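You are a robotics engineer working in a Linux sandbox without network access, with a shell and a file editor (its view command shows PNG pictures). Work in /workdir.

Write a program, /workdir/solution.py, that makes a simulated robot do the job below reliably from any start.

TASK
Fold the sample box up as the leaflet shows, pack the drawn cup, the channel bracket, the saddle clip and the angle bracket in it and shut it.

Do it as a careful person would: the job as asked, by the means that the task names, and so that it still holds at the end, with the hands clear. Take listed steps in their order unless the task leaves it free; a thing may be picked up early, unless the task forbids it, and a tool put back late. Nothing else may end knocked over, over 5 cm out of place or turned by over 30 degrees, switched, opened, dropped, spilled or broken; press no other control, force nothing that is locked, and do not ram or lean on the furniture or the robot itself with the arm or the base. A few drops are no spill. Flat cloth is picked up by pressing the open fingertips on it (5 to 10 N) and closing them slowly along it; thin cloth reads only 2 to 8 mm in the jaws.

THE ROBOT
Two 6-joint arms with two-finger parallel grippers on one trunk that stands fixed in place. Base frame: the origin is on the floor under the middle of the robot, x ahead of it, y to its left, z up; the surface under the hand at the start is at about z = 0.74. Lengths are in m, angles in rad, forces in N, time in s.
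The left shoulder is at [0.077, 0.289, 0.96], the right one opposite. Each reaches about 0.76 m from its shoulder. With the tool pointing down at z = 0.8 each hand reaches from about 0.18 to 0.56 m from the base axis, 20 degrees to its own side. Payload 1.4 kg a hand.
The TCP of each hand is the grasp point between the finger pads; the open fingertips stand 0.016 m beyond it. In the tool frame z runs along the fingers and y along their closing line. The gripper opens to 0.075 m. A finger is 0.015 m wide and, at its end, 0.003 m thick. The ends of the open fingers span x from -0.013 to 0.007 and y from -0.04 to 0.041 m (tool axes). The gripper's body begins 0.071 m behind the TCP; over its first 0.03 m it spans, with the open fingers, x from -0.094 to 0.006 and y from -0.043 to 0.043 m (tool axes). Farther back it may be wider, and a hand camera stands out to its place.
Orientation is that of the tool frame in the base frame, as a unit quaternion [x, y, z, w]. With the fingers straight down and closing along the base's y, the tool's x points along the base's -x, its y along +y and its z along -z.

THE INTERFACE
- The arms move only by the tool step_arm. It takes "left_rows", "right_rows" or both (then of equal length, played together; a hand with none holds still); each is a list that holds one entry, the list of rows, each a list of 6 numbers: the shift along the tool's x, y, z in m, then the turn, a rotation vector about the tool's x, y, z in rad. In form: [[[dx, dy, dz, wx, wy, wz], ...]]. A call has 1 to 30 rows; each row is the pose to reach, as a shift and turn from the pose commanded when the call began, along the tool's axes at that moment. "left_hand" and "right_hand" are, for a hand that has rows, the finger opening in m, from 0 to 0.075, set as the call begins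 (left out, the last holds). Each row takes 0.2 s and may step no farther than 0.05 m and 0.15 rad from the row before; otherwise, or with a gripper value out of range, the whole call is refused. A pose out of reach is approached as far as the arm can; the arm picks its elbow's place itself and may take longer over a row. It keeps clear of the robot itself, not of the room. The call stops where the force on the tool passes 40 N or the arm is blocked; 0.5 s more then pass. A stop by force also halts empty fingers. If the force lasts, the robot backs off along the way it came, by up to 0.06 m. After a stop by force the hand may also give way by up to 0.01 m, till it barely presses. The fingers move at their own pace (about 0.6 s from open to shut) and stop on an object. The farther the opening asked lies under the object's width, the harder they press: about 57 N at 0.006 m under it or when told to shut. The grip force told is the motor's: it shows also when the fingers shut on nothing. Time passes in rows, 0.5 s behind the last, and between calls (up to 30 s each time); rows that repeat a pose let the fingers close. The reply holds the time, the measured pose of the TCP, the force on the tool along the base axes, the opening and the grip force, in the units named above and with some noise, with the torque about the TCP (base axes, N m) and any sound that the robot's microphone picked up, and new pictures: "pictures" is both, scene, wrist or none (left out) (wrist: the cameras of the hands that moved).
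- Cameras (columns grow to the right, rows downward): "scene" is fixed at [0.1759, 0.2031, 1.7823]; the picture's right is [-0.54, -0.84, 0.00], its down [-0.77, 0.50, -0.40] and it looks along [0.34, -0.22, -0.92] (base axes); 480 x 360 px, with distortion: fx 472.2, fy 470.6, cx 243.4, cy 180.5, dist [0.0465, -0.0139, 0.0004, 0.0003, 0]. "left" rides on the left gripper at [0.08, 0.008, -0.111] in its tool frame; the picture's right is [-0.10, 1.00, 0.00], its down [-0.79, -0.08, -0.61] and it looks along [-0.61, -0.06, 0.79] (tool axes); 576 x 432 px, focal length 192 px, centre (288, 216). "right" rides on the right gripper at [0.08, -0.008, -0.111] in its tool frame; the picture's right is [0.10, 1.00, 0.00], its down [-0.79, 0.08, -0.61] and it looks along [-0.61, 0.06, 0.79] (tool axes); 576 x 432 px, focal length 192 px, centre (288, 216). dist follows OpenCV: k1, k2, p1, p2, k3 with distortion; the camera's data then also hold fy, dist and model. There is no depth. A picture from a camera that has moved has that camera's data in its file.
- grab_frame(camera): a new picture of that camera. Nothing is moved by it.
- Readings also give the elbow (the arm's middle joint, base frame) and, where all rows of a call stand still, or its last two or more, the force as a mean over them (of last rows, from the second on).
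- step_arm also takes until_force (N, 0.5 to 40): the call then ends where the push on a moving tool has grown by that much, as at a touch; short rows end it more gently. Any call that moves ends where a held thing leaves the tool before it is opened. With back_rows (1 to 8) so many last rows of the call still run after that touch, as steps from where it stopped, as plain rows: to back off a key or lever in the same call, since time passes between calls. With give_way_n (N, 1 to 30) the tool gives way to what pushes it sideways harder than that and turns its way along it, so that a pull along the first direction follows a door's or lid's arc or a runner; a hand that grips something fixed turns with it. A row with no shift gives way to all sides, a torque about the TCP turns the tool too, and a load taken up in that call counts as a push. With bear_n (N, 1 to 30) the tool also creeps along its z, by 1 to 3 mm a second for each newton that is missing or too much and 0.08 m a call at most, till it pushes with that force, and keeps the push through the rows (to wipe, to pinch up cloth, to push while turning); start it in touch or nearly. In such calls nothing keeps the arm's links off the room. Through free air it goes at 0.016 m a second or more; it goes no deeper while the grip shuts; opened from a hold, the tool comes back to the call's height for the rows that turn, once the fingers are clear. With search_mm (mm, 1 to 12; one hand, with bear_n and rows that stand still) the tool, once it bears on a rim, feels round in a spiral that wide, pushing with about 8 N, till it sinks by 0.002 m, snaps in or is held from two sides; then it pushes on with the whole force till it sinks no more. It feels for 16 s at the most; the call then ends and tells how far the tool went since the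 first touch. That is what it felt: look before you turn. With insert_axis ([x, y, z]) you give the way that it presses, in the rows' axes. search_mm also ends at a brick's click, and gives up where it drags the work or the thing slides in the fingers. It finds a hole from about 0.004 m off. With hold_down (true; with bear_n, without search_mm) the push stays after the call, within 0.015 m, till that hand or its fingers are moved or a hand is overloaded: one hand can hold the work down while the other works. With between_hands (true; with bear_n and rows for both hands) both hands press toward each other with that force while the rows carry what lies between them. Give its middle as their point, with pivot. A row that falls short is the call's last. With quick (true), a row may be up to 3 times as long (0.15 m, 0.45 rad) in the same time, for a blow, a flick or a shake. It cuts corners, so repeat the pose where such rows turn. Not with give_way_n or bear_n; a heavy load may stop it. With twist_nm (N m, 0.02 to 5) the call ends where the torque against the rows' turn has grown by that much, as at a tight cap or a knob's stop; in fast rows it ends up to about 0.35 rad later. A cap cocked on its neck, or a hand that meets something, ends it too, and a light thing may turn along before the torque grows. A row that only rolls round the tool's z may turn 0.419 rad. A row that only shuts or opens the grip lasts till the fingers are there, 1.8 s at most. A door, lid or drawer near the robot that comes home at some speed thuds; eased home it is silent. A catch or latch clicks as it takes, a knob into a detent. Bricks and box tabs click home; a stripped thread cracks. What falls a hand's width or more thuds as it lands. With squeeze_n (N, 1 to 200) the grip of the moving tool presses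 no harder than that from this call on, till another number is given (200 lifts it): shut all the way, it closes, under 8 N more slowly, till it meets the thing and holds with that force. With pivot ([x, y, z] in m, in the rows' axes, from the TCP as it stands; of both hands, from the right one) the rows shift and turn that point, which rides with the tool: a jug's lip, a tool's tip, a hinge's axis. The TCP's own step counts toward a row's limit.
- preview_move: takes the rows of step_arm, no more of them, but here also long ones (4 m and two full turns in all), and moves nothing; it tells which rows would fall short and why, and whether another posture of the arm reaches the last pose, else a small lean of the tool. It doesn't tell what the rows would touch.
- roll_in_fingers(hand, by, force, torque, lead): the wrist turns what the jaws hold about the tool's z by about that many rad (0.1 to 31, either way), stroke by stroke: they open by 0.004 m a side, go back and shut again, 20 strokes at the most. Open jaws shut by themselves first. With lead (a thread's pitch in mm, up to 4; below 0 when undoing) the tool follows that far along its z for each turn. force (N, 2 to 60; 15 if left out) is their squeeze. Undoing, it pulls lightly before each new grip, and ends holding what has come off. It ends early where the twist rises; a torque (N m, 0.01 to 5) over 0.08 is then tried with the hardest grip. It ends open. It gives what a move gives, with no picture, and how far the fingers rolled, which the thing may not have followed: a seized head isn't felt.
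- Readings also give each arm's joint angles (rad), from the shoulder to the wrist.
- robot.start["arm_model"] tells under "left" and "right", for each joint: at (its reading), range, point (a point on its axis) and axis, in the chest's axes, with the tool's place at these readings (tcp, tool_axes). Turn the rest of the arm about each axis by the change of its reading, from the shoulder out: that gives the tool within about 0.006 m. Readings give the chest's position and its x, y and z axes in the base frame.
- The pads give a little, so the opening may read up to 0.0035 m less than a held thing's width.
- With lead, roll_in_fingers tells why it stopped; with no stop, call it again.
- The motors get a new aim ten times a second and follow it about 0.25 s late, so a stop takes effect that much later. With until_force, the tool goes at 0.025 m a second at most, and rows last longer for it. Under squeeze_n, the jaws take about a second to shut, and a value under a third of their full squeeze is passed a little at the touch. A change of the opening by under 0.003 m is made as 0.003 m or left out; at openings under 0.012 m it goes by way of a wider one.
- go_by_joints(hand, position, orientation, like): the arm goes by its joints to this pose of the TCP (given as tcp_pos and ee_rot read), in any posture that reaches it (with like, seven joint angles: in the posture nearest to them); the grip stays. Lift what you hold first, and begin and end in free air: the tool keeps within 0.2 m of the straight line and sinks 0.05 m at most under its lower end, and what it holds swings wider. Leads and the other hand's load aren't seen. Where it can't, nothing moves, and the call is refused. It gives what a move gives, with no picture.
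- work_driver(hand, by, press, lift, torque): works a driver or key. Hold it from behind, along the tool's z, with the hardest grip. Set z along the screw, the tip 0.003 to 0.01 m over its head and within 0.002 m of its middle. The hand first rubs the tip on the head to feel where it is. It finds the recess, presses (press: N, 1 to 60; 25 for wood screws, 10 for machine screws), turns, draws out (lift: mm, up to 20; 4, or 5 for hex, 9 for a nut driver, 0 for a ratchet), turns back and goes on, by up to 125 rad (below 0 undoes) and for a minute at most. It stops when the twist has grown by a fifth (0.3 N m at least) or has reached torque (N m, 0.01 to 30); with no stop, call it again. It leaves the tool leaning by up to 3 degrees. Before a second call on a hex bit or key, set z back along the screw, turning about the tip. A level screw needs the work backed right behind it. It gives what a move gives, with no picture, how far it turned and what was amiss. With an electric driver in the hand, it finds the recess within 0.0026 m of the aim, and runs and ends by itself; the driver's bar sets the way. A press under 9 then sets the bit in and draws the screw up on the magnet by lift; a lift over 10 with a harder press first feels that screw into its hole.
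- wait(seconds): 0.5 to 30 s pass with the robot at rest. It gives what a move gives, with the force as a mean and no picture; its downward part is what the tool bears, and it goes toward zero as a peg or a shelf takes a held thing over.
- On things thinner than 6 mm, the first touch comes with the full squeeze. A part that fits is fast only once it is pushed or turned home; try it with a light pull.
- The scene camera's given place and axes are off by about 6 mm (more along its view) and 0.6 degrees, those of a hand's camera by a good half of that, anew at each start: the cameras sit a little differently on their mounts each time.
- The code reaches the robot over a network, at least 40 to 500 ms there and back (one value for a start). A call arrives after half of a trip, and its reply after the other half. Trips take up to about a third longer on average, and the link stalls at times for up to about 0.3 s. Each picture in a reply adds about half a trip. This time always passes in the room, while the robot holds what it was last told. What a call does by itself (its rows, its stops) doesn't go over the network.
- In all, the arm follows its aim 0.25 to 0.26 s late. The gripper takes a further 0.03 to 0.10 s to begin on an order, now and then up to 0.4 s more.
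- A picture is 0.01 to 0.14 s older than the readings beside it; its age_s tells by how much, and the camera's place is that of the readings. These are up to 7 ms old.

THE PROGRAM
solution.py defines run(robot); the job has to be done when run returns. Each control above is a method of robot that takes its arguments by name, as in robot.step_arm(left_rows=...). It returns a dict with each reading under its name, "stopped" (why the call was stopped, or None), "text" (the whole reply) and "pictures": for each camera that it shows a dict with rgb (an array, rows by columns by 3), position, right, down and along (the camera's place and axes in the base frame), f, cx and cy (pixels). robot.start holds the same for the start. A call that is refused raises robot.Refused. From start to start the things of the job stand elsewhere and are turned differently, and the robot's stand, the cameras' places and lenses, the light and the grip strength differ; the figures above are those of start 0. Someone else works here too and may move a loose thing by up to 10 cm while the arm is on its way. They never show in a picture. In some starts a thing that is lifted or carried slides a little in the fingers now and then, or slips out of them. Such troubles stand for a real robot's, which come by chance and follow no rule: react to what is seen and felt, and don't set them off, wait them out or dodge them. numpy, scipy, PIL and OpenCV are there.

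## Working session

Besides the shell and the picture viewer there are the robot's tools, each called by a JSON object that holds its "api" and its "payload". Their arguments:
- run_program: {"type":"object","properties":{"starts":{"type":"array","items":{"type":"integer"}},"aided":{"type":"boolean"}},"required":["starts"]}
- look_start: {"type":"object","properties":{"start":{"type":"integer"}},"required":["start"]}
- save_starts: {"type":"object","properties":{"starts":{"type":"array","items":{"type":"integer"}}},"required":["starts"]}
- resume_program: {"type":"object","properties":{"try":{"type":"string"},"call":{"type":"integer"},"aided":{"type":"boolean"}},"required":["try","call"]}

Start 0 reads:
clock: 0.0
left_tcp_pos: [0.3157, 0.1066, 0.9524]
left_ee_rot: [0.002, 1.0, -0.006, 0.001]
left_ft_force: [0.7, 0.7, 0.3]
left_torque: [-0.03, 0.0, -0.01]
left_finger_gap: 0.0749
left_grasp_force: 0.0
left_joint angles: [0.569, 0.319, 0.0, 1.562, 1.251, 1.562, 0.564]
left_elbow: [0.1472, 0.2441, 1.2111]
right_tcp_pos: [0.299, -0.1478, 0.992]
right_ee_rot: [-0.001, 1.0, 0.004, -0.001]
right_ft_force: [-0.3, -0.1, -1.0]
right_torque: [0.03, -0.02, 0.0]
right_finger_gap: 0.0749
right_grasp_force: 0.1
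right_joint angles: [0.489, 0.187, 0.0, 1.574, 1.379, 1.564, 0.489]
right_elbow: [0.1211, -0.268, 1.2191]
chest position: [0.0, 0.0001, 0.9599]
chest axes: [[1.0, 0.0, 0.0], [0.0, 1.0, 0.0], [0.0, 0.0, 1.0]]
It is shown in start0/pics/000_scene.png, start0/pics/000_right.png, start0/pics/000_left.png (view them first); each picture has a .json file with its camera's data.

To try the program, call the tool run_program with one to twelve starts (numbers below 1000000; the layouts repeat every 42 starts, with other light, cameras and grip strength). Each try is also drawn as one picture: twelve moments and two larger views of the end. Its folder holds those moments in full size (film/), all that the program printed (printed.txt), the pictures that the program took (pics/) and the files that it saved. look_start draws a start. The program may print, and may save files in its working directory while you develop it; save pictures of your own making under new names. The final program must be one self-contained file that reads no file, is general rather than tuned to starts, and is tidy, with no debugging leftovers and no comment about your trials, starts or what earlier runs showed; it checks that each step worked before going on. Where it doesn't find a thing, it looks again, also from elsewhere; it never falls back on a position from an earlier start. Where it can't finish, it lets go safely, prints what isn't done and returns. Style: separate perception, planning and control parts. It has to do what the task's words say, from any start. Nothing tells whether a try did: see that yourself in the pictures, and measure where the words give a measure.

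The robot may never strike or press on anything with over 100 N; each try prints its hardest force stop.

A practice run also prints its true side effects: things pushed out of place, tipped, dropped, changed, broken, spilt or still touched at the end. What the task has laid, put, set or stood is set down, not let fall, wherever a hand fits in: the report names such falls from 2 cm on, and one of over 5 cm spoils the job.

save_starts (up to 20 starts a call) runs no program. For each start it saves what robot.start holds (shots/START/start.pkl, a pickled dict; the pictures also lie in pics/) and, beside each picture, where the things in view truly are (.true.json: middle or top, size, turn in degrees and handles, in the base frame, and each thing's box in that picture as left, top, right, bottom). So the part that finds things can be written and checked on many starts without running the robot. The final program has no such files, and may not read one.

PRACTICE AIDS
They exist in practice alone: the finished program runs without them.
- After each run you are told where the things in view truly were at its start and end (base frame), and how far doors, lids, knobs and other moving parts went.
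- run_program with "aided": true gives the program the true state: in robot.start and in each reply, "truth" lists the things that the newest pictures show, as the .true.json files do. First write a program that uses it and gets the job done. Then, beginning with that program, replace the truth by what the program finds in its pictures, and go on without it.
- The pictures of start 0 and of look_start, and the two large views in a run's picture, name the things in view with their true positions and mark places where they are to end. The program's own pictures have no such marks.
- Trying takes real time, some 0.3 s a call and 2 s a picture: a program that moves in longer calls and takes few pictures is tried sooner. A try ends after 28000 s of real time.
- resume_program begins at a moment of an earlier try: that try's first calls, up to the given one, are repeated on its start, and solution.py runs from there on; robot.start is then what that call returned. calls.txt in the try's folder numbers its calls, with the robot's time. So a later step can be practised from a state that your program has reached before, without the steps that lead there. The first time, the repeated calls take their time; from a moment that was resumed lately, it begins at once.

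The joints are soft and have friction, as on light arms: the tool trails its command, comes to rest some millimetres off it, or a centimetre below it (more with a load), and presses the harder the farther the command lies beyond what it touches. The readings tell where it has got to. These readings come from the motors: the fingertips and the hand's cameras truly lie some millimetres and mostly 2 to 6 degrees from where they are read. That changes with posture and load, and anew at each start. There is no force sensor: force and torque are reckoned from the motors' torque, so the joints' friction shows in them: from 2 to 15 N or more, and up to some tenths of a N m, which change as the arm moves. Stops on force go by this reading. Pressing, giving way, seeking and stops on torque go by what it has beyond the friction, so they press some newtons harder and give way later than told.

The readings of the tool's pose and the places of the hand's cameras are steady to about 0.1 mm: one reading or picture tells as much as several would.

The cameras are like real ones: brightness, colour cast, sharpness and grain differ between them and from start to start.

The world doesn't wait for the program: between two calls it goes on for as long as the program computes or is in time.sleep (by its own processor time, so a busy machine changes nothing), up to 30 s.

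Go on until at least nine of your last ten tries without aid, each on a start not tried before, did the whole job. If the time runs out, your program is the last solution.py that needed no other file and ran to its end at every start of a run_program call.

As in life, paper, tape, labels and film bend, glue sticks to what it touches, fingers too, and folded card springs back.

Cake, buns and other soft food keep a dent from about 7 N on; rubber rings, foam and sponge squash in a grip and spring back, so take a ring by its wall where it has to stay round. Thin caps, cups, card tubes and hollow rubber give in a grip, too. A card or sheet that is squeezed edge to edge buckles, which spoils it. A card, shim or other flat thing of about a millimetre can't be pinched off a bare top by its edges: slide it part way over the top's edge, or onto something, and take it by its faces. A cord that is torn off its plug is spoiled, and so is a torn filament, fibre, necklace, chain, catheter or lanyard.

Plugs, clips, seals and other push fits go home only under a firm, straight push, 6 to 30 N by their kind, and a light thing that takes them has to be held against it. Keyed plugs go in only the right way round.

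```bash
cd /workdir; ls -laR . | head -50; cat start0/pics/*.json; nproc; free -g; python3 -V
```

```text
.:
total 16
drwxr-xr-x  4 agent agent 4096 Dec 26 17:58 .
drwxr-xr-x 22 root  root  4096 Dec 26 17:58 ..
drwxr-xr-x  2 agent agent 4096 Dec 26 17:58 pics
drwxr-xr-x  3 agent agent 4096 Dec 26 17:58 start0

./pics:
total 8
drwxr-xr-x 2 agent agent 4096 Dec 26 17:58 .
drwxr-xr-x 4 agent agent 4096 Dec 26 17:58 ..

./start0:
total 12
drwxr-xr-x 3 agent agent 4096 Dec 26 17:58 .
drwxr-xr-x 4 agent agent 4096 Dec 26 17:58 ..
drwxr-xr-x 2 agent agent 4096 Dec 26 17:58 pics

./start0/pics:
total 932
drwxr-xr-x 2 agent agent   4096 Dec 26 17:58 .
drwxr-xr-x 3 agent agent   4096 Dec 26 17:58 ..
-rw-r--r-- 1 agent agent    199 Jan  1  1970 000_left.json
-rw-r--r-- 1 agent agent 298358 Jan  1  1970 000_left.png
-rw-r--r-- 1 agent agent    197 Jan  1  1970 000_right.json
-rw-r--r-- 1 agent agent 347081 Jan  1  1970 000_right.png
-rw-r--r-- 1 agent agent    275 Jan  1  1970 000_scene.json
-rw-r--r-- 1 agent agent 283979 Jan  1  1970 000_scene.png
{"position": [0.2351, 0.116, 1.0624], "right": [0.1019, 0.9947, -0.0125], "down": [0.7848, -0.0727, 0.6155], "along": [0.6113, -0.0726, -0.7881], "f": 192.5, "cx": 288.0, "cy": 216.0, "age_s": 0.029}{"position": [0.2194, -0.1558, 1.1019], "right": [-0.0991, 0.9951, 0.0072], "down": [0.7877, 0.074, 0.6116], "along": [0.608, 0.0664, -0.7911], "f": 192.5, "cx": 288.0, "cy": 216.0, "age_s": 0.032}{"position": [0.1759, 0.2031, 1.7823], "right": [-0.5431, -0.8397, 0.0], "down": [-0.769, 0.4974, -0.4016], "along": [0.3372, -0.2181, -0.9158], "f": 472.2, "cx": 243.4, "cy": 180.5, "fy": 470.6, "dist": [0.0465, -0.0139, 0.0004, 0.0003, 0], "model": "radial", "age_s": 0.03}2
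               total        used        free      shared  buff/cache   available
Mem:               3           0           3           0           0           3
Swap:              0           0           0
Python 3.13.15
```

View /workdir/start0/pics/000_scene.png

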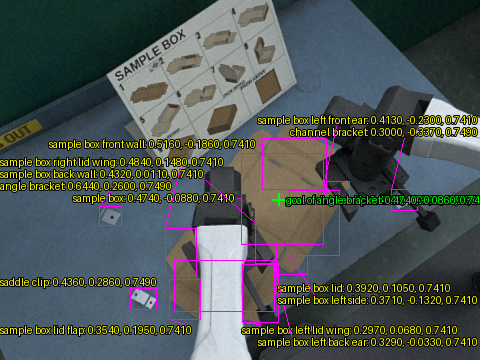

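View /workdir/start0/pics/000_right.png

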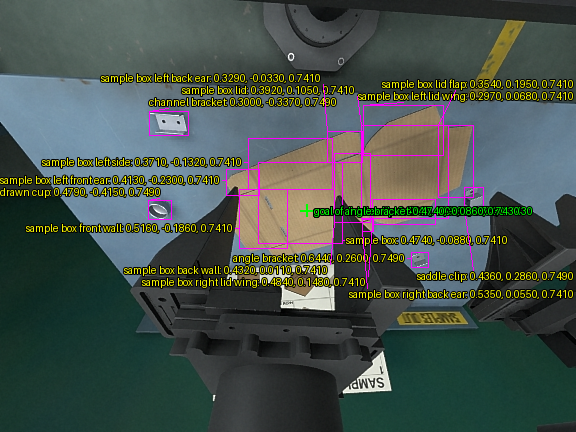

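View /workdir/start0/pics/000_left.png

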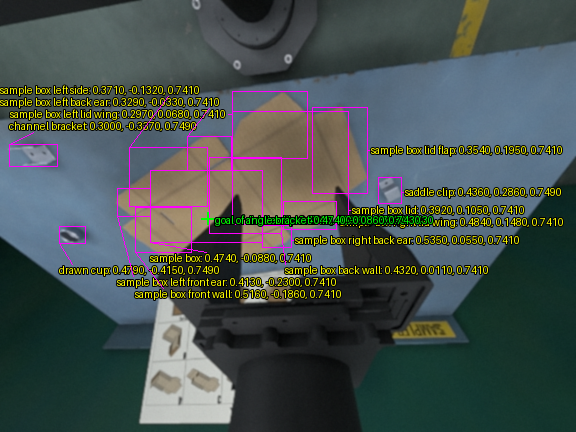

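{"api": "save_starts", "payload": {"starts": [0,1,2,3,4,5,6,7,8,9,10,11,12,13,14,15,16,17,18,19]}}

```text
shots/0: start.pkl, pics/000_scene.true.json, pics/000_right.true.json, pics/000_left.true.json
shots/1: start.pkl, pics/000_scene.true.json, pics/000_right.true.json, pics/000_left.true.json
shots/2: start.pkl, pics/000_scene.true.json, pics/000_right.true.json, pics/000_left.true.json
shots/3: start.pkl, pics/000_scene.true.json, pics/000_right.true.json, pics/000_left.true.json
shots/4: start.pkl, pics/000_scene.true.json, pics/000_right.true.json, pics/000_left.true.json
shots/5: start.pkl, pics/000_scene.true.json, pics/000_right.true.json, pics/000_left.true.json
shots/6: start.pkl, pics/000_scene.true.json, pics/000_right.true.json, pics/000_left.true.json
shots/7: start.pkl, pics/000_scene.true.json, pics/000_right.true.json, pics/000_left.true.json
shots/8: start.pkl, pics/000_scene.true.json, pics/000_right.true.json, pics/000_left.true.json
shots/9: start.pkl, pics/000_scene.true.json, pics/000_right.true.json, pics/000_left.true.json
shots/10: start.pkl, pics/000_scene.true.json, pics/000_right.true.json, pics/000_left.true.json
shots/11: start.pkl, pics/000_scene.true.json, pics/000_right.true.json, pics/000_left.true.json
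shots/12: start.pkl, pics/000_scene.true.json, pics/000_right.true.json, pics/000_left.true.json
shots/13: start.pkl, pics/000_scene.true.json, pics/000_right.true.json, pics/000_left.true.json
shots/14: start.pkl, pics/000_scene.true.json, pics/000_right.true.json, pics/000_left.true.json
shots/15: start.pkl, pics/000_scene.true.json, pics/000_right.true.json, pics/000_left.true.json
shots/16: start.pkl, pics/000_scene.true.json, pics/000_right.true.json, pics/000_left.true.json
shots/17: start.pkl, pics/000_scene.true.json, pics/000_right.true.json, pics/000_left.true.json
shots/18: start.pkl, pics/000_scene.true.json, pics/000_right.true.json, pics/000_left.true.json
shots/19: start.pkl, pics/000_scene.true.json, pics/000_right.true.json, pics/000_left.true.json
```

```bash
cd /workdir; ls -R shots/0; cat shots/0/pics/000_scene.true.json; echo; python3 -c "
import pickle
d=pickle.load(open('shots/0/start.pkl','rb'))
for k,v in d.items():
    if k=='pictures':
        for c,p in v.items(): print(c,{a:(b if a!='rgb' else b.shape) for a,b in p.items()})
    else: print(k,v)
"; pip list 2>/dev/null
```

```text
shots/0:
pics
start.pkl

shots/0/pics:
000_left.json
000_left.png
000_left.true.json
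000_right.json
000_right.png
000_right.true.json
000_scene.json
000_scene.png
000_scene.true.json
{"time_s": 0.0, "things": [{"name": "sample box", "centre": [0.474, -0.088, 0.741], "size": [0.173, 0.163, 0.003], "yaw": 23.0, "tilt": 0, "foot_top_z": [0.74, 0.743], "box": [241, 153, 323, 244]}, {"name": "drawn cup", "centre": [0.479, -0.415, 0.749], "size": [0.04, 0.04, 0.018], "yaw": -137.0, "tilt": 0, "foot_top_z": [0.74, 0.758]}, {"name": "sample box inside", "top": [0.474, -0.086, 0.743], "size": [0.146, 0.126], "yaw": 23.0}, {"name": "channel bracket", "centre": [0.3, -0.337, 0.749], "size": [0.03, 0.046, 0.018], "yaw": 178.0, "tilt": 0, "foot_top_z": [0.74, 0.758], "box": [391, 189, 417, 210]}, {"name": "saddle clip", "centre": [0.436, 0.286, 0.749], "size": [0.052, 0.024, 0.018], "yaw": -151.0, "tilt": 0, "foot_top_z": [0.74, 0.758], "box": [130, 288, 156, 309]}, {"name": "angle bracket", "centre": [0.644, 0.26, 0.749], "size": [0.036, 0.032, 0.018], "yaw": -145.0, "tilt": 0, "foot_top_z": [0.74, 0.758], "box": [99, 206, 121, 225]}, {"name": "sample box left lid wing", "centre": [0.297, 0.068, 0.741], "handles": [[0.279, 0.073, 0.741]], "moves": "turns", "axis": [-0.39, 0.92, 0.0], "pivot": [0.317, 0.073, 0.741], "now": 0.0, "shut_open": [90.0, 0.0], "box": [242, 264, 278, 322]}, {"name": "sample box lid", "centre": [0.392, 0.105, 0.741], "moves": "turns", "axis": [0.92, 0.39, 0.0], "pivot": [0.422, 0.034, 0.741], "now": 0.0, "shut_open": [90.0, 0.0], "box": [174, 260, 274, 311]}, {"name": "sample box lid flap", "centre": [0.354, 0.195, 0.741], "handles": [[0.349, 0.207, 0.741]], "moves": "turns", "axis": [0.92, 0.39, 0.0], "pivot": [0.362, 0.175, 0.741], "now": 0.0, "shut_open": [90.0, 0.0], "box": [169, 279, 200, 319]}, {"name": "sample box left back ear", "centre":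 [0.329, -0.033, 0.741], "handles": [[0.33, -0.009, 0.741]], "moves": "turns", "axis": [0.92, 0.39, 0.0], "pivot": [0.34, -0.06, 0.741], "now": 0.0, "shut_open": [90.0, 0.0], "box": [276, 243, 307, 274]}, {"name": "sample box back wall", "centre": [0.432, 0.011, 0.741], "moves": "turns", "axis": [0.92, 0.39, 0.0], "pivot": [0.442, -0.013, 0.741], "now": -0.0, "shut_open": [90.0, 0.0], "box": [255, 223, 287, 263]}, {"name": "sample box left side", "centre": [0.371, -0.132, 0.741], "moves": "turns", "axis": [-0.39, 0.92, 0.0], "pivot": [0.395, -0.122, 0.741], "now": 0.0, "shut_open": [90.0, 0.0], "box": [289, 190, 339, 255]}, {"name": "sample box right lid wing", "centre": [0.484, 0.148, 0.741], "handles": [[0.494, 0.165, 0.741]], "moves": "turns", "axis": [0.39, -0.92, 0.0], "pivot": [0.468, 0.137, 0.741], "now": 0.0, "shut_open": [90.0, 0.0], "box": [165, 228, 196, 275]}, {"name": "sample box left front ear", "centre": [0.413, -0.23, 0.741], "handles": [[0.432, -0.247, 0.741]], "moves": "turns", "axis": [-0.92, -0.39, 0.0], "pivot": [0.401, -0.204, 0.741], "now": -0.0, "shut_open": [90.0, 0.0], "box": [324, 181, 349, 197]}, {"name": "sample box right back ear", "centre": [0.535, 0.055, 0.741], "handles": [[0.523, 0.073, 0.741]], "moves": "turns", "axis": [0.92, 0.39, 0.0], "pivot": [0.547, 0.029, 0.741], "now": 0.0, "shut_open": [90.0, 0.0]}, {"name": "sample box front wall", "centre": [0.516, -0.186, 0.741], "moves": "turns", "axis": [-0.92, -0.39, 0.0], "pivot": [0.506, -0.163, 0.741], "now": -0.0, "shut_open": [90.0, 0.0], "box": [262, 138, 326, 189]}]}
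stopped None
text clock: 0.0
left_tcp_pos: [0.3157, 0.1066, 0.9524]
left_ee_rot: [0.002, 1.0, -0.006, 0.001]
left_ft_force: [0.7, 0.7, 0.3]
left_torque: [-0.03, 0.0, -0.01]
left_finger_gap: 0.0749
left_grasp_force: 0.0
left_joint angles: [0.569, 0.319, 0.0, 1.562, 1.251, 1.562, 0.564]
left_elbow: [0.1472, 0.2441, 1.2111]
right_tcp_pos: [0.299, -0.1478, 0.992]
right_ee_rot: [-0.001, 1.0, 0.004, -0.001]
right_ft_force: [-0.3, -0.1, -1.0]
right_torque: [0.03, -0.02, 0.0]
right_finger_gap: 0.0749
right_grasp_force: 0.1
right_joint angles: [0.489, 0.187, 0.0, 1.574, 1.379, 1.564, 0.489]
right_elbow: [0.1211, -0.268, 1.2191]
chest position: [0.0, 0.0001, 0.9599]
chest axes: [[1.0, 0.0, 0.0], [0.0, 1.0, 0.0], [0.0, 0.0, 1.0]]
clock 0.0
left_tcp_pos [0.3157, 0.1066, 0.9524]
left_ee_rot [0.002, 1.0, -0.006, 0.001]
left_ft_force [0.7, 0.7, 0.3]
left_torque [-0.03, 0.0, -0.01]
left_finger_gap 0.0749
left_grasp_force 0.0
left_joint angles [0.569, 0.319, 0.0, 1.562, 1.251, 1.562, 0.564]
left_elbow [0.1472, 0.2441, 1.2111]
right_tcp_pos [0.299, -0.1478, 0.992]
right_ee_rot [-0.001, 1.0, 0.004, -0.001]
right_ft_force [-0.3, -0.1, -1.0]
right_torque [0.03, -0.02, 0.0]
right_finger_gap 0.0749
right_grasp_force 0.1
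right_joint angles [0.489, 0.187, 0.0, 1.574, 1.379, 1.564, 0.489]
right_elbow [0.1211, -0.268, 1.2191]
chest position [0.0, 0.0001, 0.9599]
chest axes [[1.0, 0.0, 0.0], [0.0, 1.0, 0.0], [0.0, 0.0, 1.0]]
scene {'position': array([0.1759, 0.2031, 1.7823]), 'right': array([-0.5431, -0.8397,  0.    ]), 'down': array([-0.769 ,  0.4974, -0.4016]), 'along': array([ 0.3372, -0.2181, -0.9158]), 'f': 472.2, 'cx': 243.4, 'cy': 180.5, 'fy': 470.6, 'dist': array([ 0.0465, -0.0139,  0.0004,  0.0003,  0.    ]), 'model': 'radial', 'age_s': 0.03, 'rgb': (360, 480, 3)}
right {'position': array([ 0.2194, -0.1558,  1.1019]), 'right': array([-0.0991,  0.9951,  0.0072]), 'down': array([0.7877, 0.074 , 0.6116]), 'along': array([ 0.608 ,  0.0664, -0.7911]), 'f': 192.5, 'cx': 288.0, 'cy': 216.0, 'age_s': 0.032, 'rgb': (432, 576, 3)}
left {'position': array([0.2351, 0.116 , 1.0624]), 'right': array([ 0.1019,  0.9947, -0.0125]), 'down': array([ 0.7848, -0.0727,  0.6155]), 'along': array([ 0.6113, -0.0726, -0.7881]), 'f': 192.5, 'cx': 288.0, 'cy': 216.0, 'age_s': 0.029, 'rgb': (432, 576, 3)}
arm_model {'left': {'at': [0.56915, 0.31974, 0.0, 1.56207, 1.25123, 1.56137, 0.56426], 'range': [[-2.58309, 3.01942], [-1.53589, 2.05949], [0.0, 0.0], [0.03491, 3.05433], [-1.53589, 1.53589], [0.03491, 3.10669], [-2.05949, 2.05949]], 'point': [[0.06, 0.3, -0.0409], [0.0768, 0.2892, 0.0], [0.0768, 0.2892, 0.0], [0.1467, 0.2445, 0.2506], [0.3587, 0.1089, 0.2328], [0.3925, 0.0873, 0.1591], [0.3593, 0.1081, 0.1235]], 'axis': [[0.0, 0.0, -1.0], [0.5389, 0.8424, 0.0], [0.0, 0.0, 0.0], [0.5389, 0.8424, 0.0], [0.5389, 0.8424, 0.0], [0.8423, -0.5389, 0.0086], [-0.0021, 0.0125, 0.9999]], 'slides': [False, False, False, False, False, False, False], 'tcp': [0.3156, 0.1067, -0.0076], 'tool_axes': [[-1.0, 0.0049, -0.0022],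 [0.0049, 0.9999, -0.0125], [0.0021, -0.0125, -0.9999]]}, 'right': {'at': [0.48922, 0.18675, 0.0, 1.57359, 1.37916, 1.56312, 0.48799], 'range': [[-2.58309, 3.01942], [-1.53589, 2.05949], [0.0, 0.0], [0.03491, 3.05433], [-1.53589, 1.53589], [0.03491, 3.10669], [-2.05949, 2.05949]], 'point': [[0.06, -0.3, -0.0409], [0.0776, -0.2906, 0.0], [0.0776, -0.2906, 0.0], [0.1209, -0.2675, 0.2594], [0.3433, -0.1492, 0.2722], [0.3783, -0.1306, 0.1982], [0.3434, -0.1489, 0.1629]], 'axis': [[0.0, 0.0, 1.0], [-0.4699, 0.8827, 0.0], [0.0, 0.0, 0.0], [-0.4699, 0.8827, 0.0], [-0.4699, 0.8827, 0.0], [-0.8827, -0.4699, -0.002], [-0.0019, 0.0077, -1.0]], 'slides': [False, False, False, False, False, False, False], 'tcp': [0.2991, -0.1479, 0.0319], 'tool_axes': [[-1.0, -0.0012, 0.0019], [-0.0012, 1.0, 0.0077], [-0.0019, 0.0077, -1.0]]}}
```

{"api": "save_starts", "payload": {"starts": [20,21,22,23,24,25,26,27,28,29,30,31,32,33,34,35,36,37,38,39]}}

```text
shots/20: start.pkl, pics/000_scene.true.json, pics/000_right.true.json, pics/000_left.true.json
shots/21: start.pkl, pics/000_scene.true.json, pics/000_right.true.json, pics/000_left.true.json
shots/22: start.pkl, pics/000_scene.true.json, pics/000_right.true.json, pics/000_left.true.json
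shots/23: start.pkl, pics/000_scene.true.json, pics/000_right.true.json, pics/000_left.true.json
shots/24: start.pkl, pics/000_scene.true.json, pics/000_right.true.json, pics/000_left.true.json
shots/25: start.pkl, pics/000_scene.true.json, pics/000_right.true.json, pics/000_left.true.json
shots/26: start.pkl, pics/000_scene.true.json, pics/000_right.true.json, pics/000_left.true.json
shots/27: start.pkl, pics/000_scene.true.json, pics/000_right.true.json, pics/000_left.true.json
shots/28: start.pkl, pics/000_scene.true.json, pics/000_right.true.json, pics/000_left.true.json
shots/29: start.pkl, pics/000_scene.true.json, pics/000_right.true.json, pics/000_left.true.json
shots/30: start.pkl, pics/000_scene.true.json, pics/000_right.true.json, pics/000_left.true.json
shots/31: start.pkl, pics/000_scene.true.json, pics/000_right.true.json, pics/000_left.true.json
shots/32: start.pkl, pics/000_scene.true.json, pics/000_right.true.json, pics/000_left.true.json
shots/33: start.pkl, pics/000_scene.true.json, pics/000_right.true.json, pics/000_left.true.json
shots/34: start.pkl, pics/000_scene.true.json, pics/000_right.true.json, pics/000_left.true.json
shots/35: start.pkl, pics/000_scene.true.json, pics/000_right.true.json, pics/000_left.true.json
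shots/36: start.pkl, pics/000_scene.true.json, pics/000_right.true.json, pics/000_left.true.json
shots/37: start.pkl, pics/000_scene.true.json, pics/000_right.true.json, pics/000_left.true.json
shots/38: start.pkl, pics/000_scene.true.json, pics/000_right.true.json, pics/000_left.true.json
shots/39: start.pkl, pics/000_scene.true.json, pics/000_right.true.json, pics/000_left.true.json
```

{"api": "save_starts", "payload": {"starts": [40,41]}}

```text
shots/40: start.pkl, pics/000_scene.true.json, pics/000_right.true.json, pics/000_left.true.json
shots/41: start.pkl, pics/000_scene.true.json, pics/000_right.true.json, pics/000_left.true.json
```

```bash
cd /workdir; mkdir -p tmp; python3 -c "
from PIL import Image
im=Image.open('shots/0/pics/000_scene.png'); print(im.size)
im.resize((1440,1080),Image.LANCZOS).save('tmp/a.png')
W=Image.new('RGB',(480*4,360*3))
for i in range(12):
    W.paste(Image.open(f'shots/{i+1}/pics/000_scene.png'),(480*(i%4),360*(i//4)))
W.save('tmp/b.png')
"
```

```text
(480, 360)
```

View /workdir/tmp/a.png

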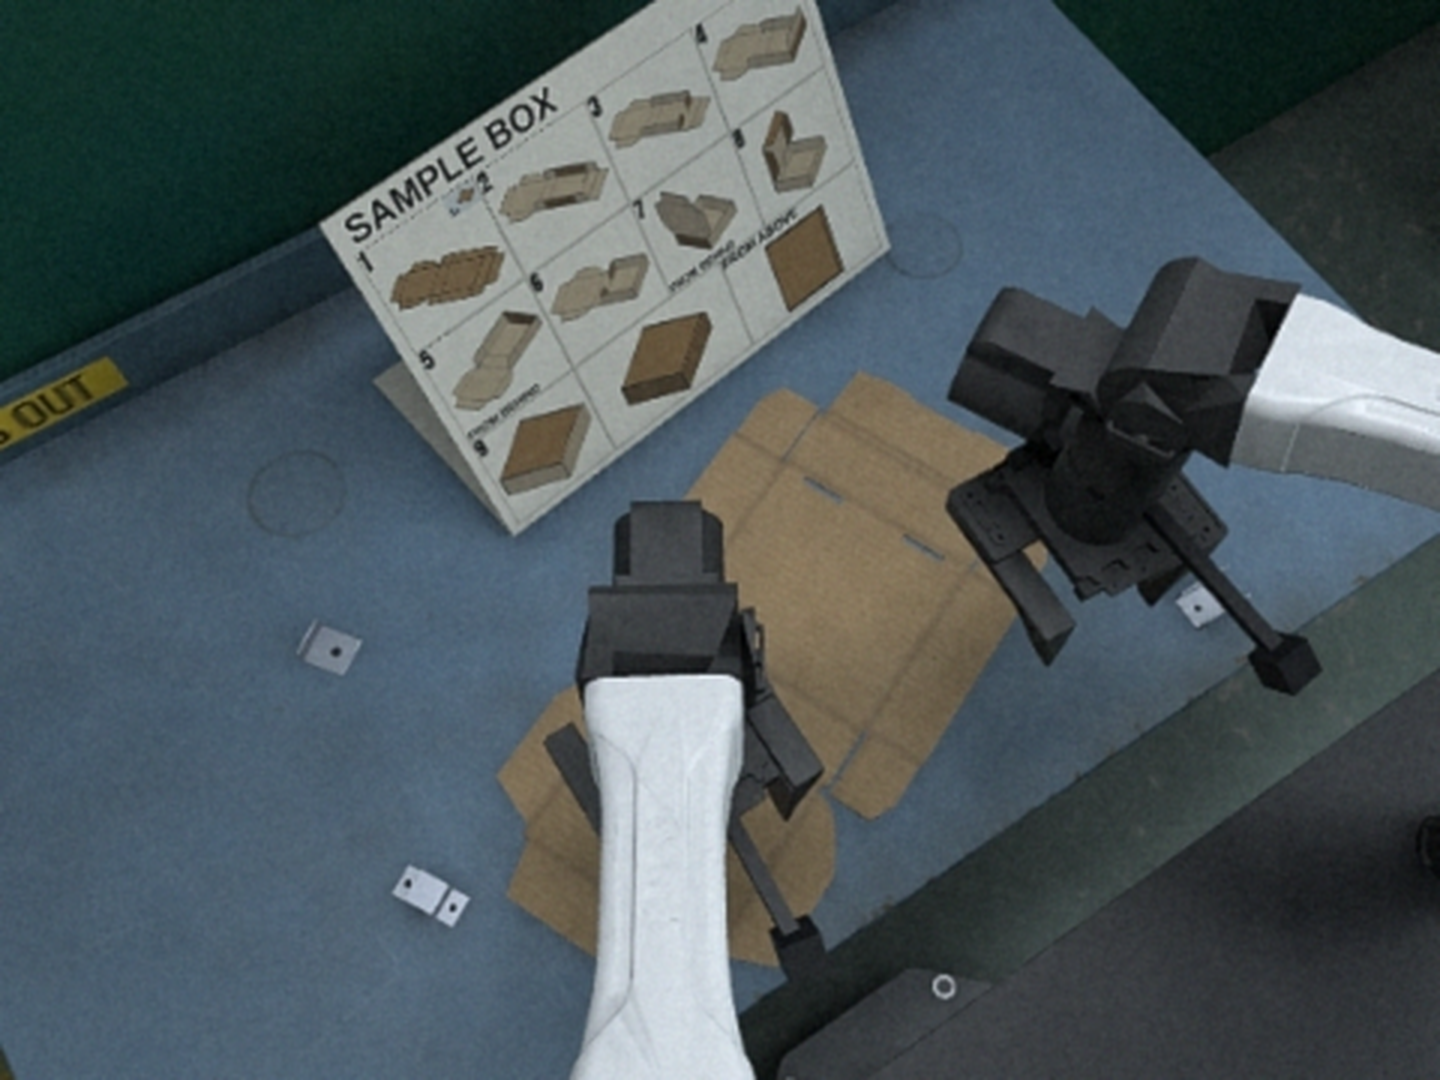

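View /workdir/tmp/b.png

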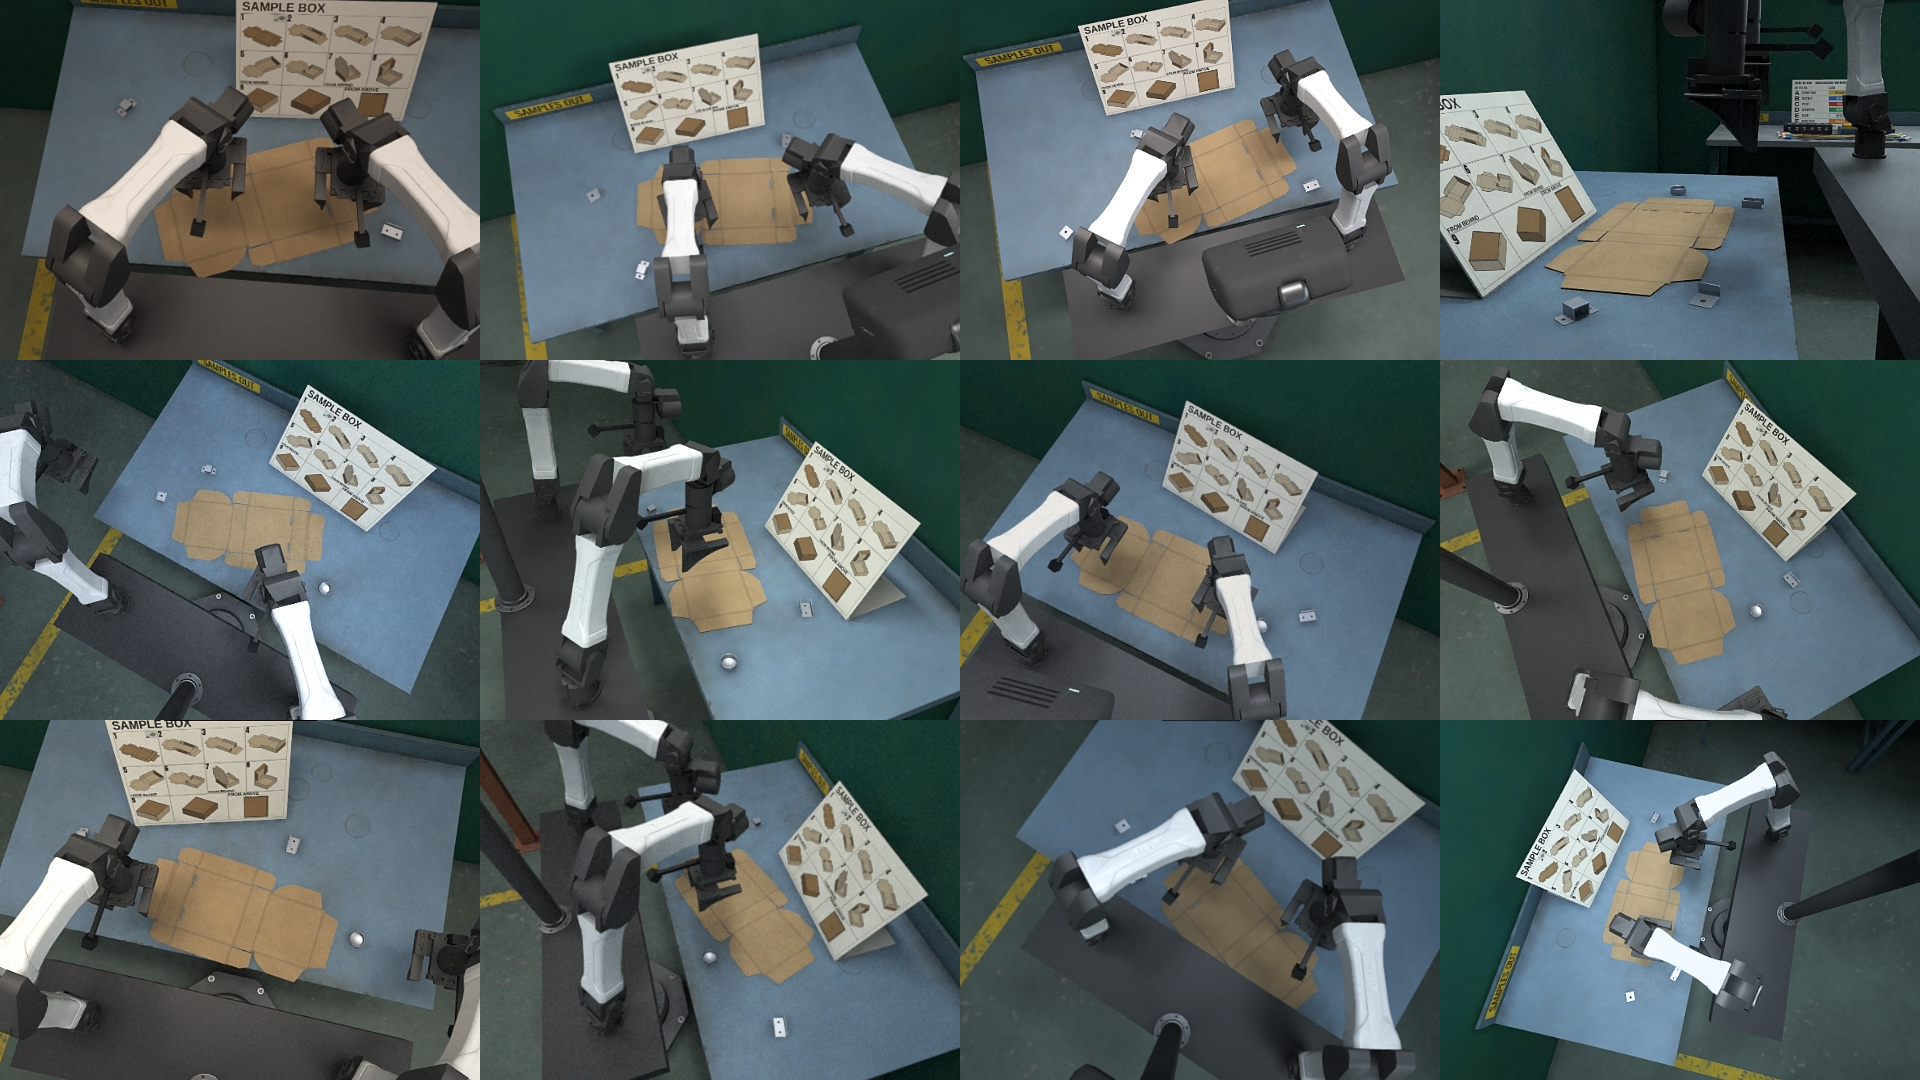

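```bash
cd /workdir; cat > tmp/lay.py <<'E'
import json,pickle,numpy as np
for s in range(42):
    T={}
    for c in ['scene','left','right']:
        for t in json.load(open(f'shots/{s}/pics/000_{c}.true.json'))['things']:
            T[t['name']]=t
    d=pickle.load(open(f'shots/{s}/start.pkl','rb'))
    b=T['sample box']
    print(s,b['centre'],b['size'],b['yaw'],T.get('sample box inside',{}).get('size'),'|',' '.join(f"{n[:3]}({T[n]['centre'][0]:.2f},{T[n]['centre'][1]:.2f})" for n in ['drawn cup','channel bracket','saddle clip','angle bracket'] if n in T),'| cam',np.round(d['scene']['position'],2),round(d['scene']['f']), [n for n in T if not n.startswith('sample') and n not in ['drawn cup','channel bracket','saddle clip','angle bracket']])
    if s==0: 
        for n,t in T.items(): print(t)
E
python3 tmp/lay.py
```

```text
Traceback (most recent call last):
  File "/workdir/tmp/lay.py", line 9, in <module>
    print(s,b['centre'],b['size'],b['yaw'],T.get('sample box inside',{}).get('size'),'|',' '.join(f"{n[:3]}({T[n]['centre'][0]:.2f},{T[n]['centre'][1]:.2f})" for n in ['drawn cup','channel bracket','saddle clip','angle bracket'] if n in T),'| cam',np.round(d['scene']['position'],2),round(d['scene']['f']), [n for n in T if not n.startswith('sample') and n not in ['drawn cup','channel bracket','saddle clip','angle bracket']])
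                                                                                                                                                                                                                                                                 ~^^^^^^^^^
KeyError: 'scene'
```

```bash
cd /workdir; sed -i "s/d\['scene'\]/d['pictures']['scene']/g" tmp/lay.py; python3 tmp/lay.py
```

```text
0 [0.474, -0.088, 0.741] [0.173, 0.163, 0.003] 23.0 [0.146, 0.126] | dra(0.48,-0.41) cha(0.30,-0.34) sad(0.44,0.29) ang(0.64,0.26) | cam [0.18 0.2  1.78] 472 []
{'name': 'sample box', 'centre': [0.474, -0.088, 0.741], 'size': [0.173, 0.163, 0.003], 'yaw': 23.0, 'tilt': 0, 'foot_top_z': [0.74, 0.743], 'box': [258, 162, 342, 243]}
{'name': 'drawn cup', 'centre': [0.479, -0.415, 0.749], 'size': [0.04, 0.04, 0.018], 'yaw': -137.0, 'tilt': 0, 'foot_top_z': [0.74, 0.758], 'box': [148, 200, 171, 219]}
{'name': 'sample box inside', 'top': [0.474, -0.086, 0.743], 'size': [0.146, 0.126], 'yaw': 23.0}
{'name': 'channel bracket', 'centre': [0.3, -0.337, 0.749], 'size': [0.03, 0.046, 0.018], 'yaw': 178.0, 'tilt': 0, 'foot_top_z': [0.74, 0.758], 'box': [149, 111, 188, 135]}
{'name': 'saddle clip', 'centre': [0.436, 0.286, 0.749], 'size': [0.052, 0.024, 0.018], 'yaw': -151.0, 'tilt': 0, 'foot_top_z': [0.74, 0.758], 'box': [464, 187, 483, 208]}
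{'name': 'angle bracket', 'centre': [0.644, 0.26, 0.749], 'size': [0.036, 0.032, 0.018], 'yaw': -145.0, 'tilt': 0, 'foot_top_z': [0.74, 0.758], 'box': [411, 252, 428, 267]}
{'name': 'sample box left lid wing', 'centre': [0.297, 0.068, 0.741], 'handles': [[0.279, 0.073, 0.741]], 'moves': 'turns', 'axis': [-0.39, 0.92, 0.0], 'pivot': [0.317, 0.073, 0.741], 'now': 0.0, 'shut_open': [90.0, 0.0], 'box': [363, 105, 443, 155]}
{'name': 'sample box lid', 'centre': [0.392, 0.105, 0.741], 'moves': 'turns', 'axis': [0.92, 0.39, 0.0], 'pivot': [0.422, 0.034, 0.741], 'now': 0.0, 'shut_open': [90.0, 0.0], 'box': [361, 125, 448, 218]}
{'name': 'sample box lid flap', 'centre': [0.354, 0.195, 0.741], 'handles': [[0.349, 0.207, 0.741]], 'moves': 'turns', 'axis': [0.92, 0.39, 0.0], 'pivot': [0.362, 0.175, 0.741], 'now': 0.0, 'shut_open': [90.0, 0.0], 'box': [438, 125, 473, 197]}
{'name': 'sample box left back ear', 'centre': [0.329, -0.033, 0.741], 'handles': [[0.33, -0.009, 0.741]], 'moves': 'turns', 'axis': [0.92, 0.39, 0.0], 'pivot': [0.34, -0.06, 0.741], 'now': 0.0, 'shut_open': [90.0, 0.0], 'box': [327, 131, 362, 162]}
{'name': 'sample box back wall', 'centre': [0.432, 0.011, 0.741], 'moves': 'turns', 'axis': [0.92, 0.39, 0.0], 'pivot': [0.442, -0.013, 0.741], 'now': -0.0, 'shut_open': [90.0, 0.0], 'box': [334, 153, 370, 222]}
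{'name': 'sample box left side', 'centre': [0.371, -0.132, 0.741], 'moves': 'turns', 'axis': [-0.39, 0.92, 0.0], 'pivot': [0.395, -0.122, 0.741], 'now': 0.0, 'shut_open': [90.0, 0.0], 'box': [248, 138, 332, 189]}
{'name': 'sample box right lid wing', 'centre': [0.484, 0.148, 0.741], 'handles': [[0.494, 0.165, 0.741]], 'moves': 'turns', 'axis': [0.39, -0.92, 0.0], 'pivot': [0.468, 0.137, 0.741], 'now': 0.0, 'shut_open': [90.0, 0.0], 'box': [372, 199, 435, 224]}
{'name': 'sample box left front ear', 'centre': [0.413, -0.23, 0.741], 'handles': [[0.432, -0.247, 0.741]], 'moves': 'turns', 'axis': [-0.92, -0.39, 0.0], 'pivot': [0.401, -0.204, 0.741], 'now': -0.0, 'shut_open': [90.0, 0.0], 'box': [226, 169, 259, 195]}
{'name': 'sample box right back ear', 'centre': [0.535, 0.055, 0.741], 'handles': [[0.523, 0.073, 0.741]], 'moves': 'turns', 'axis': [0.92, 0.39, 0.0], 'pivot': [0.547, 0.029, 0.741], 'now': 0.0, 'shut_open': [90.0, 0.0], 'box': [362, 219, 373, 231]}
{'name': 'sample box front wall', 'centre': [0.516, -0.186, 0.741], 'moves': 'turns', 'axis': [-0.92, -0.39, 0.0], 'pivot': [0.506, -0.163, 0.741], 'now': -0.0, 'shut_open': [90.0, 0.0], 'box': [239, 189, 287, 248]}
1 [0.376, -0.045, 0.741] [0.173, 0.163, 0.003] 19.0 [0.146, 0.126] | dra(0.34,-0.41) cha(0.31,-0.28) sad(0.59,0.39) ang(0.37,0.36) | cam [0.07 0.05 1.85] 479 []
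2 [0.429, 0.057, 0.741] [0.173, 0.163, 0.003] -13.0 [0.146, 0.126] | dra(0.42,-0.28) cha(0.59,-0.12) sad(0.31,0.40) ang(0.57,0.50) | cam [-0.02  0.26  2.1 ] 479 []
3 [0.355, -0.083, 0.741] [0.173, 0.163, 0.003] 11.0 [0.146, 0.126] | dra(0.52,-0.34) cha(0.25,-0.31) sad(0.54,0.16) ang(0.29,0.43) | cam [-0.06  0.11  2.14] 479 []
4 [0.488, -0.12, 0.741] [0.173, 0.163, 0.003] -2.0 [0.146, 0.126] | dra(0.50,-0.36) cha(0.31,-0.27) sad(0.52,0.28) ang(0.36,0.21) | cam [0.29 0.81 1.05] 479 []
5 [0.493, 0.017, 0.741] [0.173, 0.163, 0.003] 22.0 [0.146, 0.126] | dra(0.41,-0.24) cha(0.32,-0.15) sad(0.59,0.31) ang(0.42,0.41) | cam [ 0.25 -0.01  1.81] 311 []
6 [0.461, 0.151, 0.741] [0.173, 0.163, 0.003] 171.0 [0.146, 0.126] | dra(0.37,-0.28) cha(0.62,-0.19) sad(0.36,0.36) ang(0.56,0.38) | cam [ 0.11 -0.89  1.68] 479 []
7 [0.414, 0.081, 0.741] [0.173, 0.163, 0.003] 1.0 [0.146, 0.126] | dra(0.40,-0.19) cha(0.49,-0.30) sad(0.37,0.53) ang(0.54,0.42) | cam [ 0.04 -0.18  2.08] 479 []
8 [0.418, -0.041, 0.741] [0.173, 0.163, 0.003] 167.0 [0.146, 0.126] | dra(0.56,-0.31) cha(0.70,-0.28) sad(0.51,0.25) ang(0.42,0.34) | cam [ 0.27 -0.4   1.76] 335 []
9 [0.387, 0.088, 0.741] [0.173, 0.163, 0.003] 174.0 [0.146, 0.126] | dra(0.38,-0.30) cha(0.60,-0.09) sad(0.50,0.49) ang(0.38,0.39) | cam [ 0.22 -0.03  1.84] 414 []
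10 [0.448, 0.032, 0.741] [0.173, 0.163, 0.003] -163.0 [0.146, 0.126] | dra(0.32,-0.17) cha(0.44,-0.41) sad(0.64,0.30) ang(0.40,0.44) | cam [ 0.24 -0.58  1.65] 345 []
11 [0.284, 0.043, 0.741] [0.173, 0.163, 0.003] 162.0 [0.146, 0.126] | dra(0.42,-0.36) cha(0.40,-0.21) sad(0.24,0.32) ang(0.34,0.44) | cam [0.16 0.06 1.85] 386 []
12 [0.503, 0.117, 0.741] [0.173, 0.163, 0.003] -180.0 [0.146, 0.126] | dra(0.37,-0.24) cha(0.56,-0.33) sad(0.32,0.31) ang(0.47,0.43) | cam [0.31 0.23 1.8 ] 253 []
13 [0.506, 0.025, 0.741] [0.173, 0.163, 0.003] 133.0 [0.146, 0.126] | dra(0.43,-0.31) cha(0.60,-0.31) sad(0.40,0.22) ang(0.52,0.36) | cam [ 0.32 -0.14  1.81] 392 []
14 [0.516, 0.026, 0.741] [0.173, 0.163, 0.003] -171.0 [0.146, 0.126] | dra(0.37,-0.27) cha(0.32,-0.08) sad(0.40,0.33) ang(0.65,0.26) | cam [0.25 0.04 1.78] 254 []
15 [0.416, -0.036, 0.741] [0.173, 0.163, 0.003] 9.0 [0.146, 0.126] | dra(0.25,-0.01) cha(0.42,-0.39) sad(0.34,0.36) ang(0.48,0.33) | cam [0.18 0.15 1.76] 340 []
16 [0.454, -0.006, 0.741] [0.173, 0.163, 0.003] -19.0 [0.146, 0.126] | dra(0.50,-0.42) cha(0.76,-0.23) sad(0.36,0.24) ang(0.71,0.21) | cam [0.35 0.08 1.78] 358 []
17 [0.525, 0.058, 0.741] [0.173, 0.163, 0.003] -179.0 [0.146, 0.126] | dra(0.38,-0.24) cha(0.30,-0.07) sad(0.53,0.39) ang(0.36,0.38) | cam [ 0.29 -0.04  1.77] 278 []
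18 [0.455, 0.038, 0.741] [0.173, 0.163, 0.003] -8.0 [0.146, 0.126] | dra(0.65,-0.02) cha(0.50,-0.27) sad(0.34,0.39) ang(0.54,0.60) | cam [0.07 0.16 2.23] 456 []
19 [0.457, 0.129, 0.741] [0.173, 0.163, 0.003] 160.0 [0.146, 0.126] | dra(0.45,-0.35) cha(0.32,-0.35) sad(0.28,0.27) ang(0.28,0.38) | cam [ 0.06 -0.08  1.8 ] 397 []
20 [0.436, -0.017, 0.741] [0.173, 0.163, 0.003] -9.0 [0.146, 0.126] | dra(0.48,-0.26) cha(0.59,-0.24) sad(0.41,0.38) ang(0.33,0.33) | cam [0.28 0.08 1.85] 275 []
21 [0.318, -0.004, 0.741] [0.173, 0.163, 0.003] 14.0 [0.146, 0.126] | dra(0.40,-0.31) cha(0.31,-0.26) sad(0.28,0.42) ang(0.20,0.46) | cam [ 0.1  -0.77  1.28] 464 []
22 [0.47, 0.028, 0.741] [0.173, 0.163, 0.003] -162.0 [0.146, 0.126] | dra(0.33,-0.46) cha(0.41,-0.38) sad(0.58,0.28) ang(0.31,0.25) | cam [ 0.07 -0.32  2.14] 462 []
23 [0.451, 0.016, 0.741] [0.173, 0.163, 0.003] 173.0 [0.146, 0.126] | dra(0.51,-0.35) cha(0.63,-0.21) sad(0.71,0.31) ang(0.54,0.34) | cam [ 0.16 -0.    1.85] 380 []
24 [0.472, -0.077, 0.741] [0.173, 0.163, 0.003] -18.0 [0.146, 0.126] | dra(0.43,-0.44) cha(0.63,-0.35) sad(0.45,0.36) ang(0.55,0.38) | cam [ 0.02 -0.03  2.11] 479 []
25 [0.417, 0.132, 0.741] [0.173, 0.163, 0.003] 14.0 [0.146, 0.126] | dra(0.60,-0.19) cha(0.49,-0.16) sad(0.56,0.48) ang(0.42,0.57) | cam [ 0.1  -0.12  2.19] 479 []
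26 [0.497, -0.02, 0.741] [0.173, 0.163, 0.003] -5.0 [0.146, 0.126] | dra(0.75,-0.25) cha(0.56,-0.30) sad(0.65,0.36) ang(0.42,0.32) | cam [ 0.23 -0.23  1.85] 415 []
27 [0.423, -0.107, 0.741] [0.173, 0.163, 0.003] 18.0 [0.146, 0.126] | dra(0.28,-0.32) cha(0.24,-0.24) sad(0.30,0.29) ang(0.39,0.38) | cam [ 0.14 -0.66  1.46] 344 []
28 [0.46, -0.116, 0.741] [0.173, 0.163, 0.003] 28.0 [0.146, 0.126] | dra(0.62,-0.32) cha(0.28,-0.19) sad(0.25,0.30) ang(0.49,0.21) | cam [0.2  0.24 1.75] 398 []
29 [0.361, -0.089, 0.741] [0.173, 0.163, 0.003] -29.0 [0.146, 0.126] | dra(0.27,-0.33) cha(0.35,-0.36) sad(0.29,0.21) ang(0.51,0.37) | cam [0.02 0.16 1.76] 352 []
30 [0.372, -0.032, 0.741] [0.173, 0.163, 0.003] 18.0 [0.146, 0.126] | dra(0.38,-0.38) cha(0.31,-0.25) sad(0.52,0.32) ang(0.50,0.20) | cam [0.05 0.12 1.75] 418 []
31 [0.466, 0.073, 0.741] [0.173, 0.163, 0.003] 13.0 [0.146, 0.126] | dra(0.40,-0.33) cha(0.28,-0.23) sad(0.25,0.30) ang(0.47,0.46) | cam [0.21 0.72 1.53] 402 []
32 [0.415, -0.06, 0.741] [0.173, 0.163, 0.003] -11.0 [0.146, 0.126] | dra(0.51,-0.34) cha(0.40,-0.37) sad(0.28,0.21) ang(0.35,0.31) | cam [ 0.19 -0.95  1.72] 479 []
33 [0.377, -0.009, 0.741] [0.173, 0.163, 0.003] -165.0 [0.146, 0.126] | dra(0.43,-0.41) cha(0.28,-0.25) sad(0.61,0.30) ang(0.53,0.43) | cam [ 0.06 -0.33  2.15] 392 []
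34 [0.419, 0.065, 0.741] [0.173, 0.163, 0.003] -25.0 [0.146, 0.126] | dra(0.35,-0.24) cha(0.50,-0.23) sad(0.33,0.30) ang(0.32,0.44) | cam [0.01 1.37 1.99] 479 []
35 [0.423, -0.028, 0.741] [0.173, 0.163, 0.003] 17.0 [0.146, 0.126] | dra(0.63,-0.23) cha(0.30,-0.25) sad(0.33,0.36) ang(0.52,0.28) | cam [0.17 0.1  1.77] 404 []
36 [0.496, 0.001, 0.741] [0.173, 0.163, 0.003] 16.0 [0.146, 0.126] | dra(0.64,-0.21) cha(0.40,-0.23) sad(0.64,0.25) ang(0.65,0.33) | cam [ 0.2  -0.05  1.87] 340 []
37 [0.497, 0.041, 0.741] [0.173, 0.163, 0.003] 13.0 [0.146, 0.126] | dra(0.35,-0.31) cha(0.29,0.07) sad(0.28,0.43) ang(0.28,0.32) | cam [0.27 0.06 1.79] 330 []
38 [0.434, 0.054, 0.741] [0.173, 0.163, 0.003] 171.0 [0.146, 0.126] | dra(0.43,-0.35) cha(0.35,-0.30) sad(0.65,0.35) ang(0.38,0.37) | cam [0.14 0.39 2.11] 445 []
39 [0.459, -0.145, 0.741] [0.173, 0.163, 0.003] 18.0 [0.146, 0.126] | dra(0.39,-0.40) cha(0.57,-0.45) sad(0.51,0.20) ang(0.62,0.17) | cam [0.3  0.02 1.83] 394 []
40 [0.407, -0.031, 0.741] [0.173, 0.163, 0.003] -6.0 [0.146, 0.126] | dra(0.38,-0.36) cha(0.32,-0.32) sad(0.37,0.36) ang(0.49,0.40) | cam [0.12 0.15 1.83] 351 []
41 [0.457, 0.004, 0.741] [0.173, 0.163, 0.003] -28.0 [0.146, 0.126] | dra(0.63,-0.26) cha(0.70,-0.27) sad(0.47,0.39) ang(0.59,0.39) | cam [0.22 0.07 1.83] 350 []
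```

```bash
cd /workdir; python3 -c "
from PIL import Image
W=Image.new('RGB',(480*4,360*4))
for i in range(16):
    W.paste(Image.open(f'shots/{i+13}/pics/000_scene.png'),(480*(i%4),360*(i//4)))
W.save('tmp/b.png')
im=Image.open('shots/1/pics/000_scene.png').crop((230,0,445,130)); im.resize((215*7,130*7),Image.BICUBIC).save('tmp/a.png')
"
```

```text
(no output)
```

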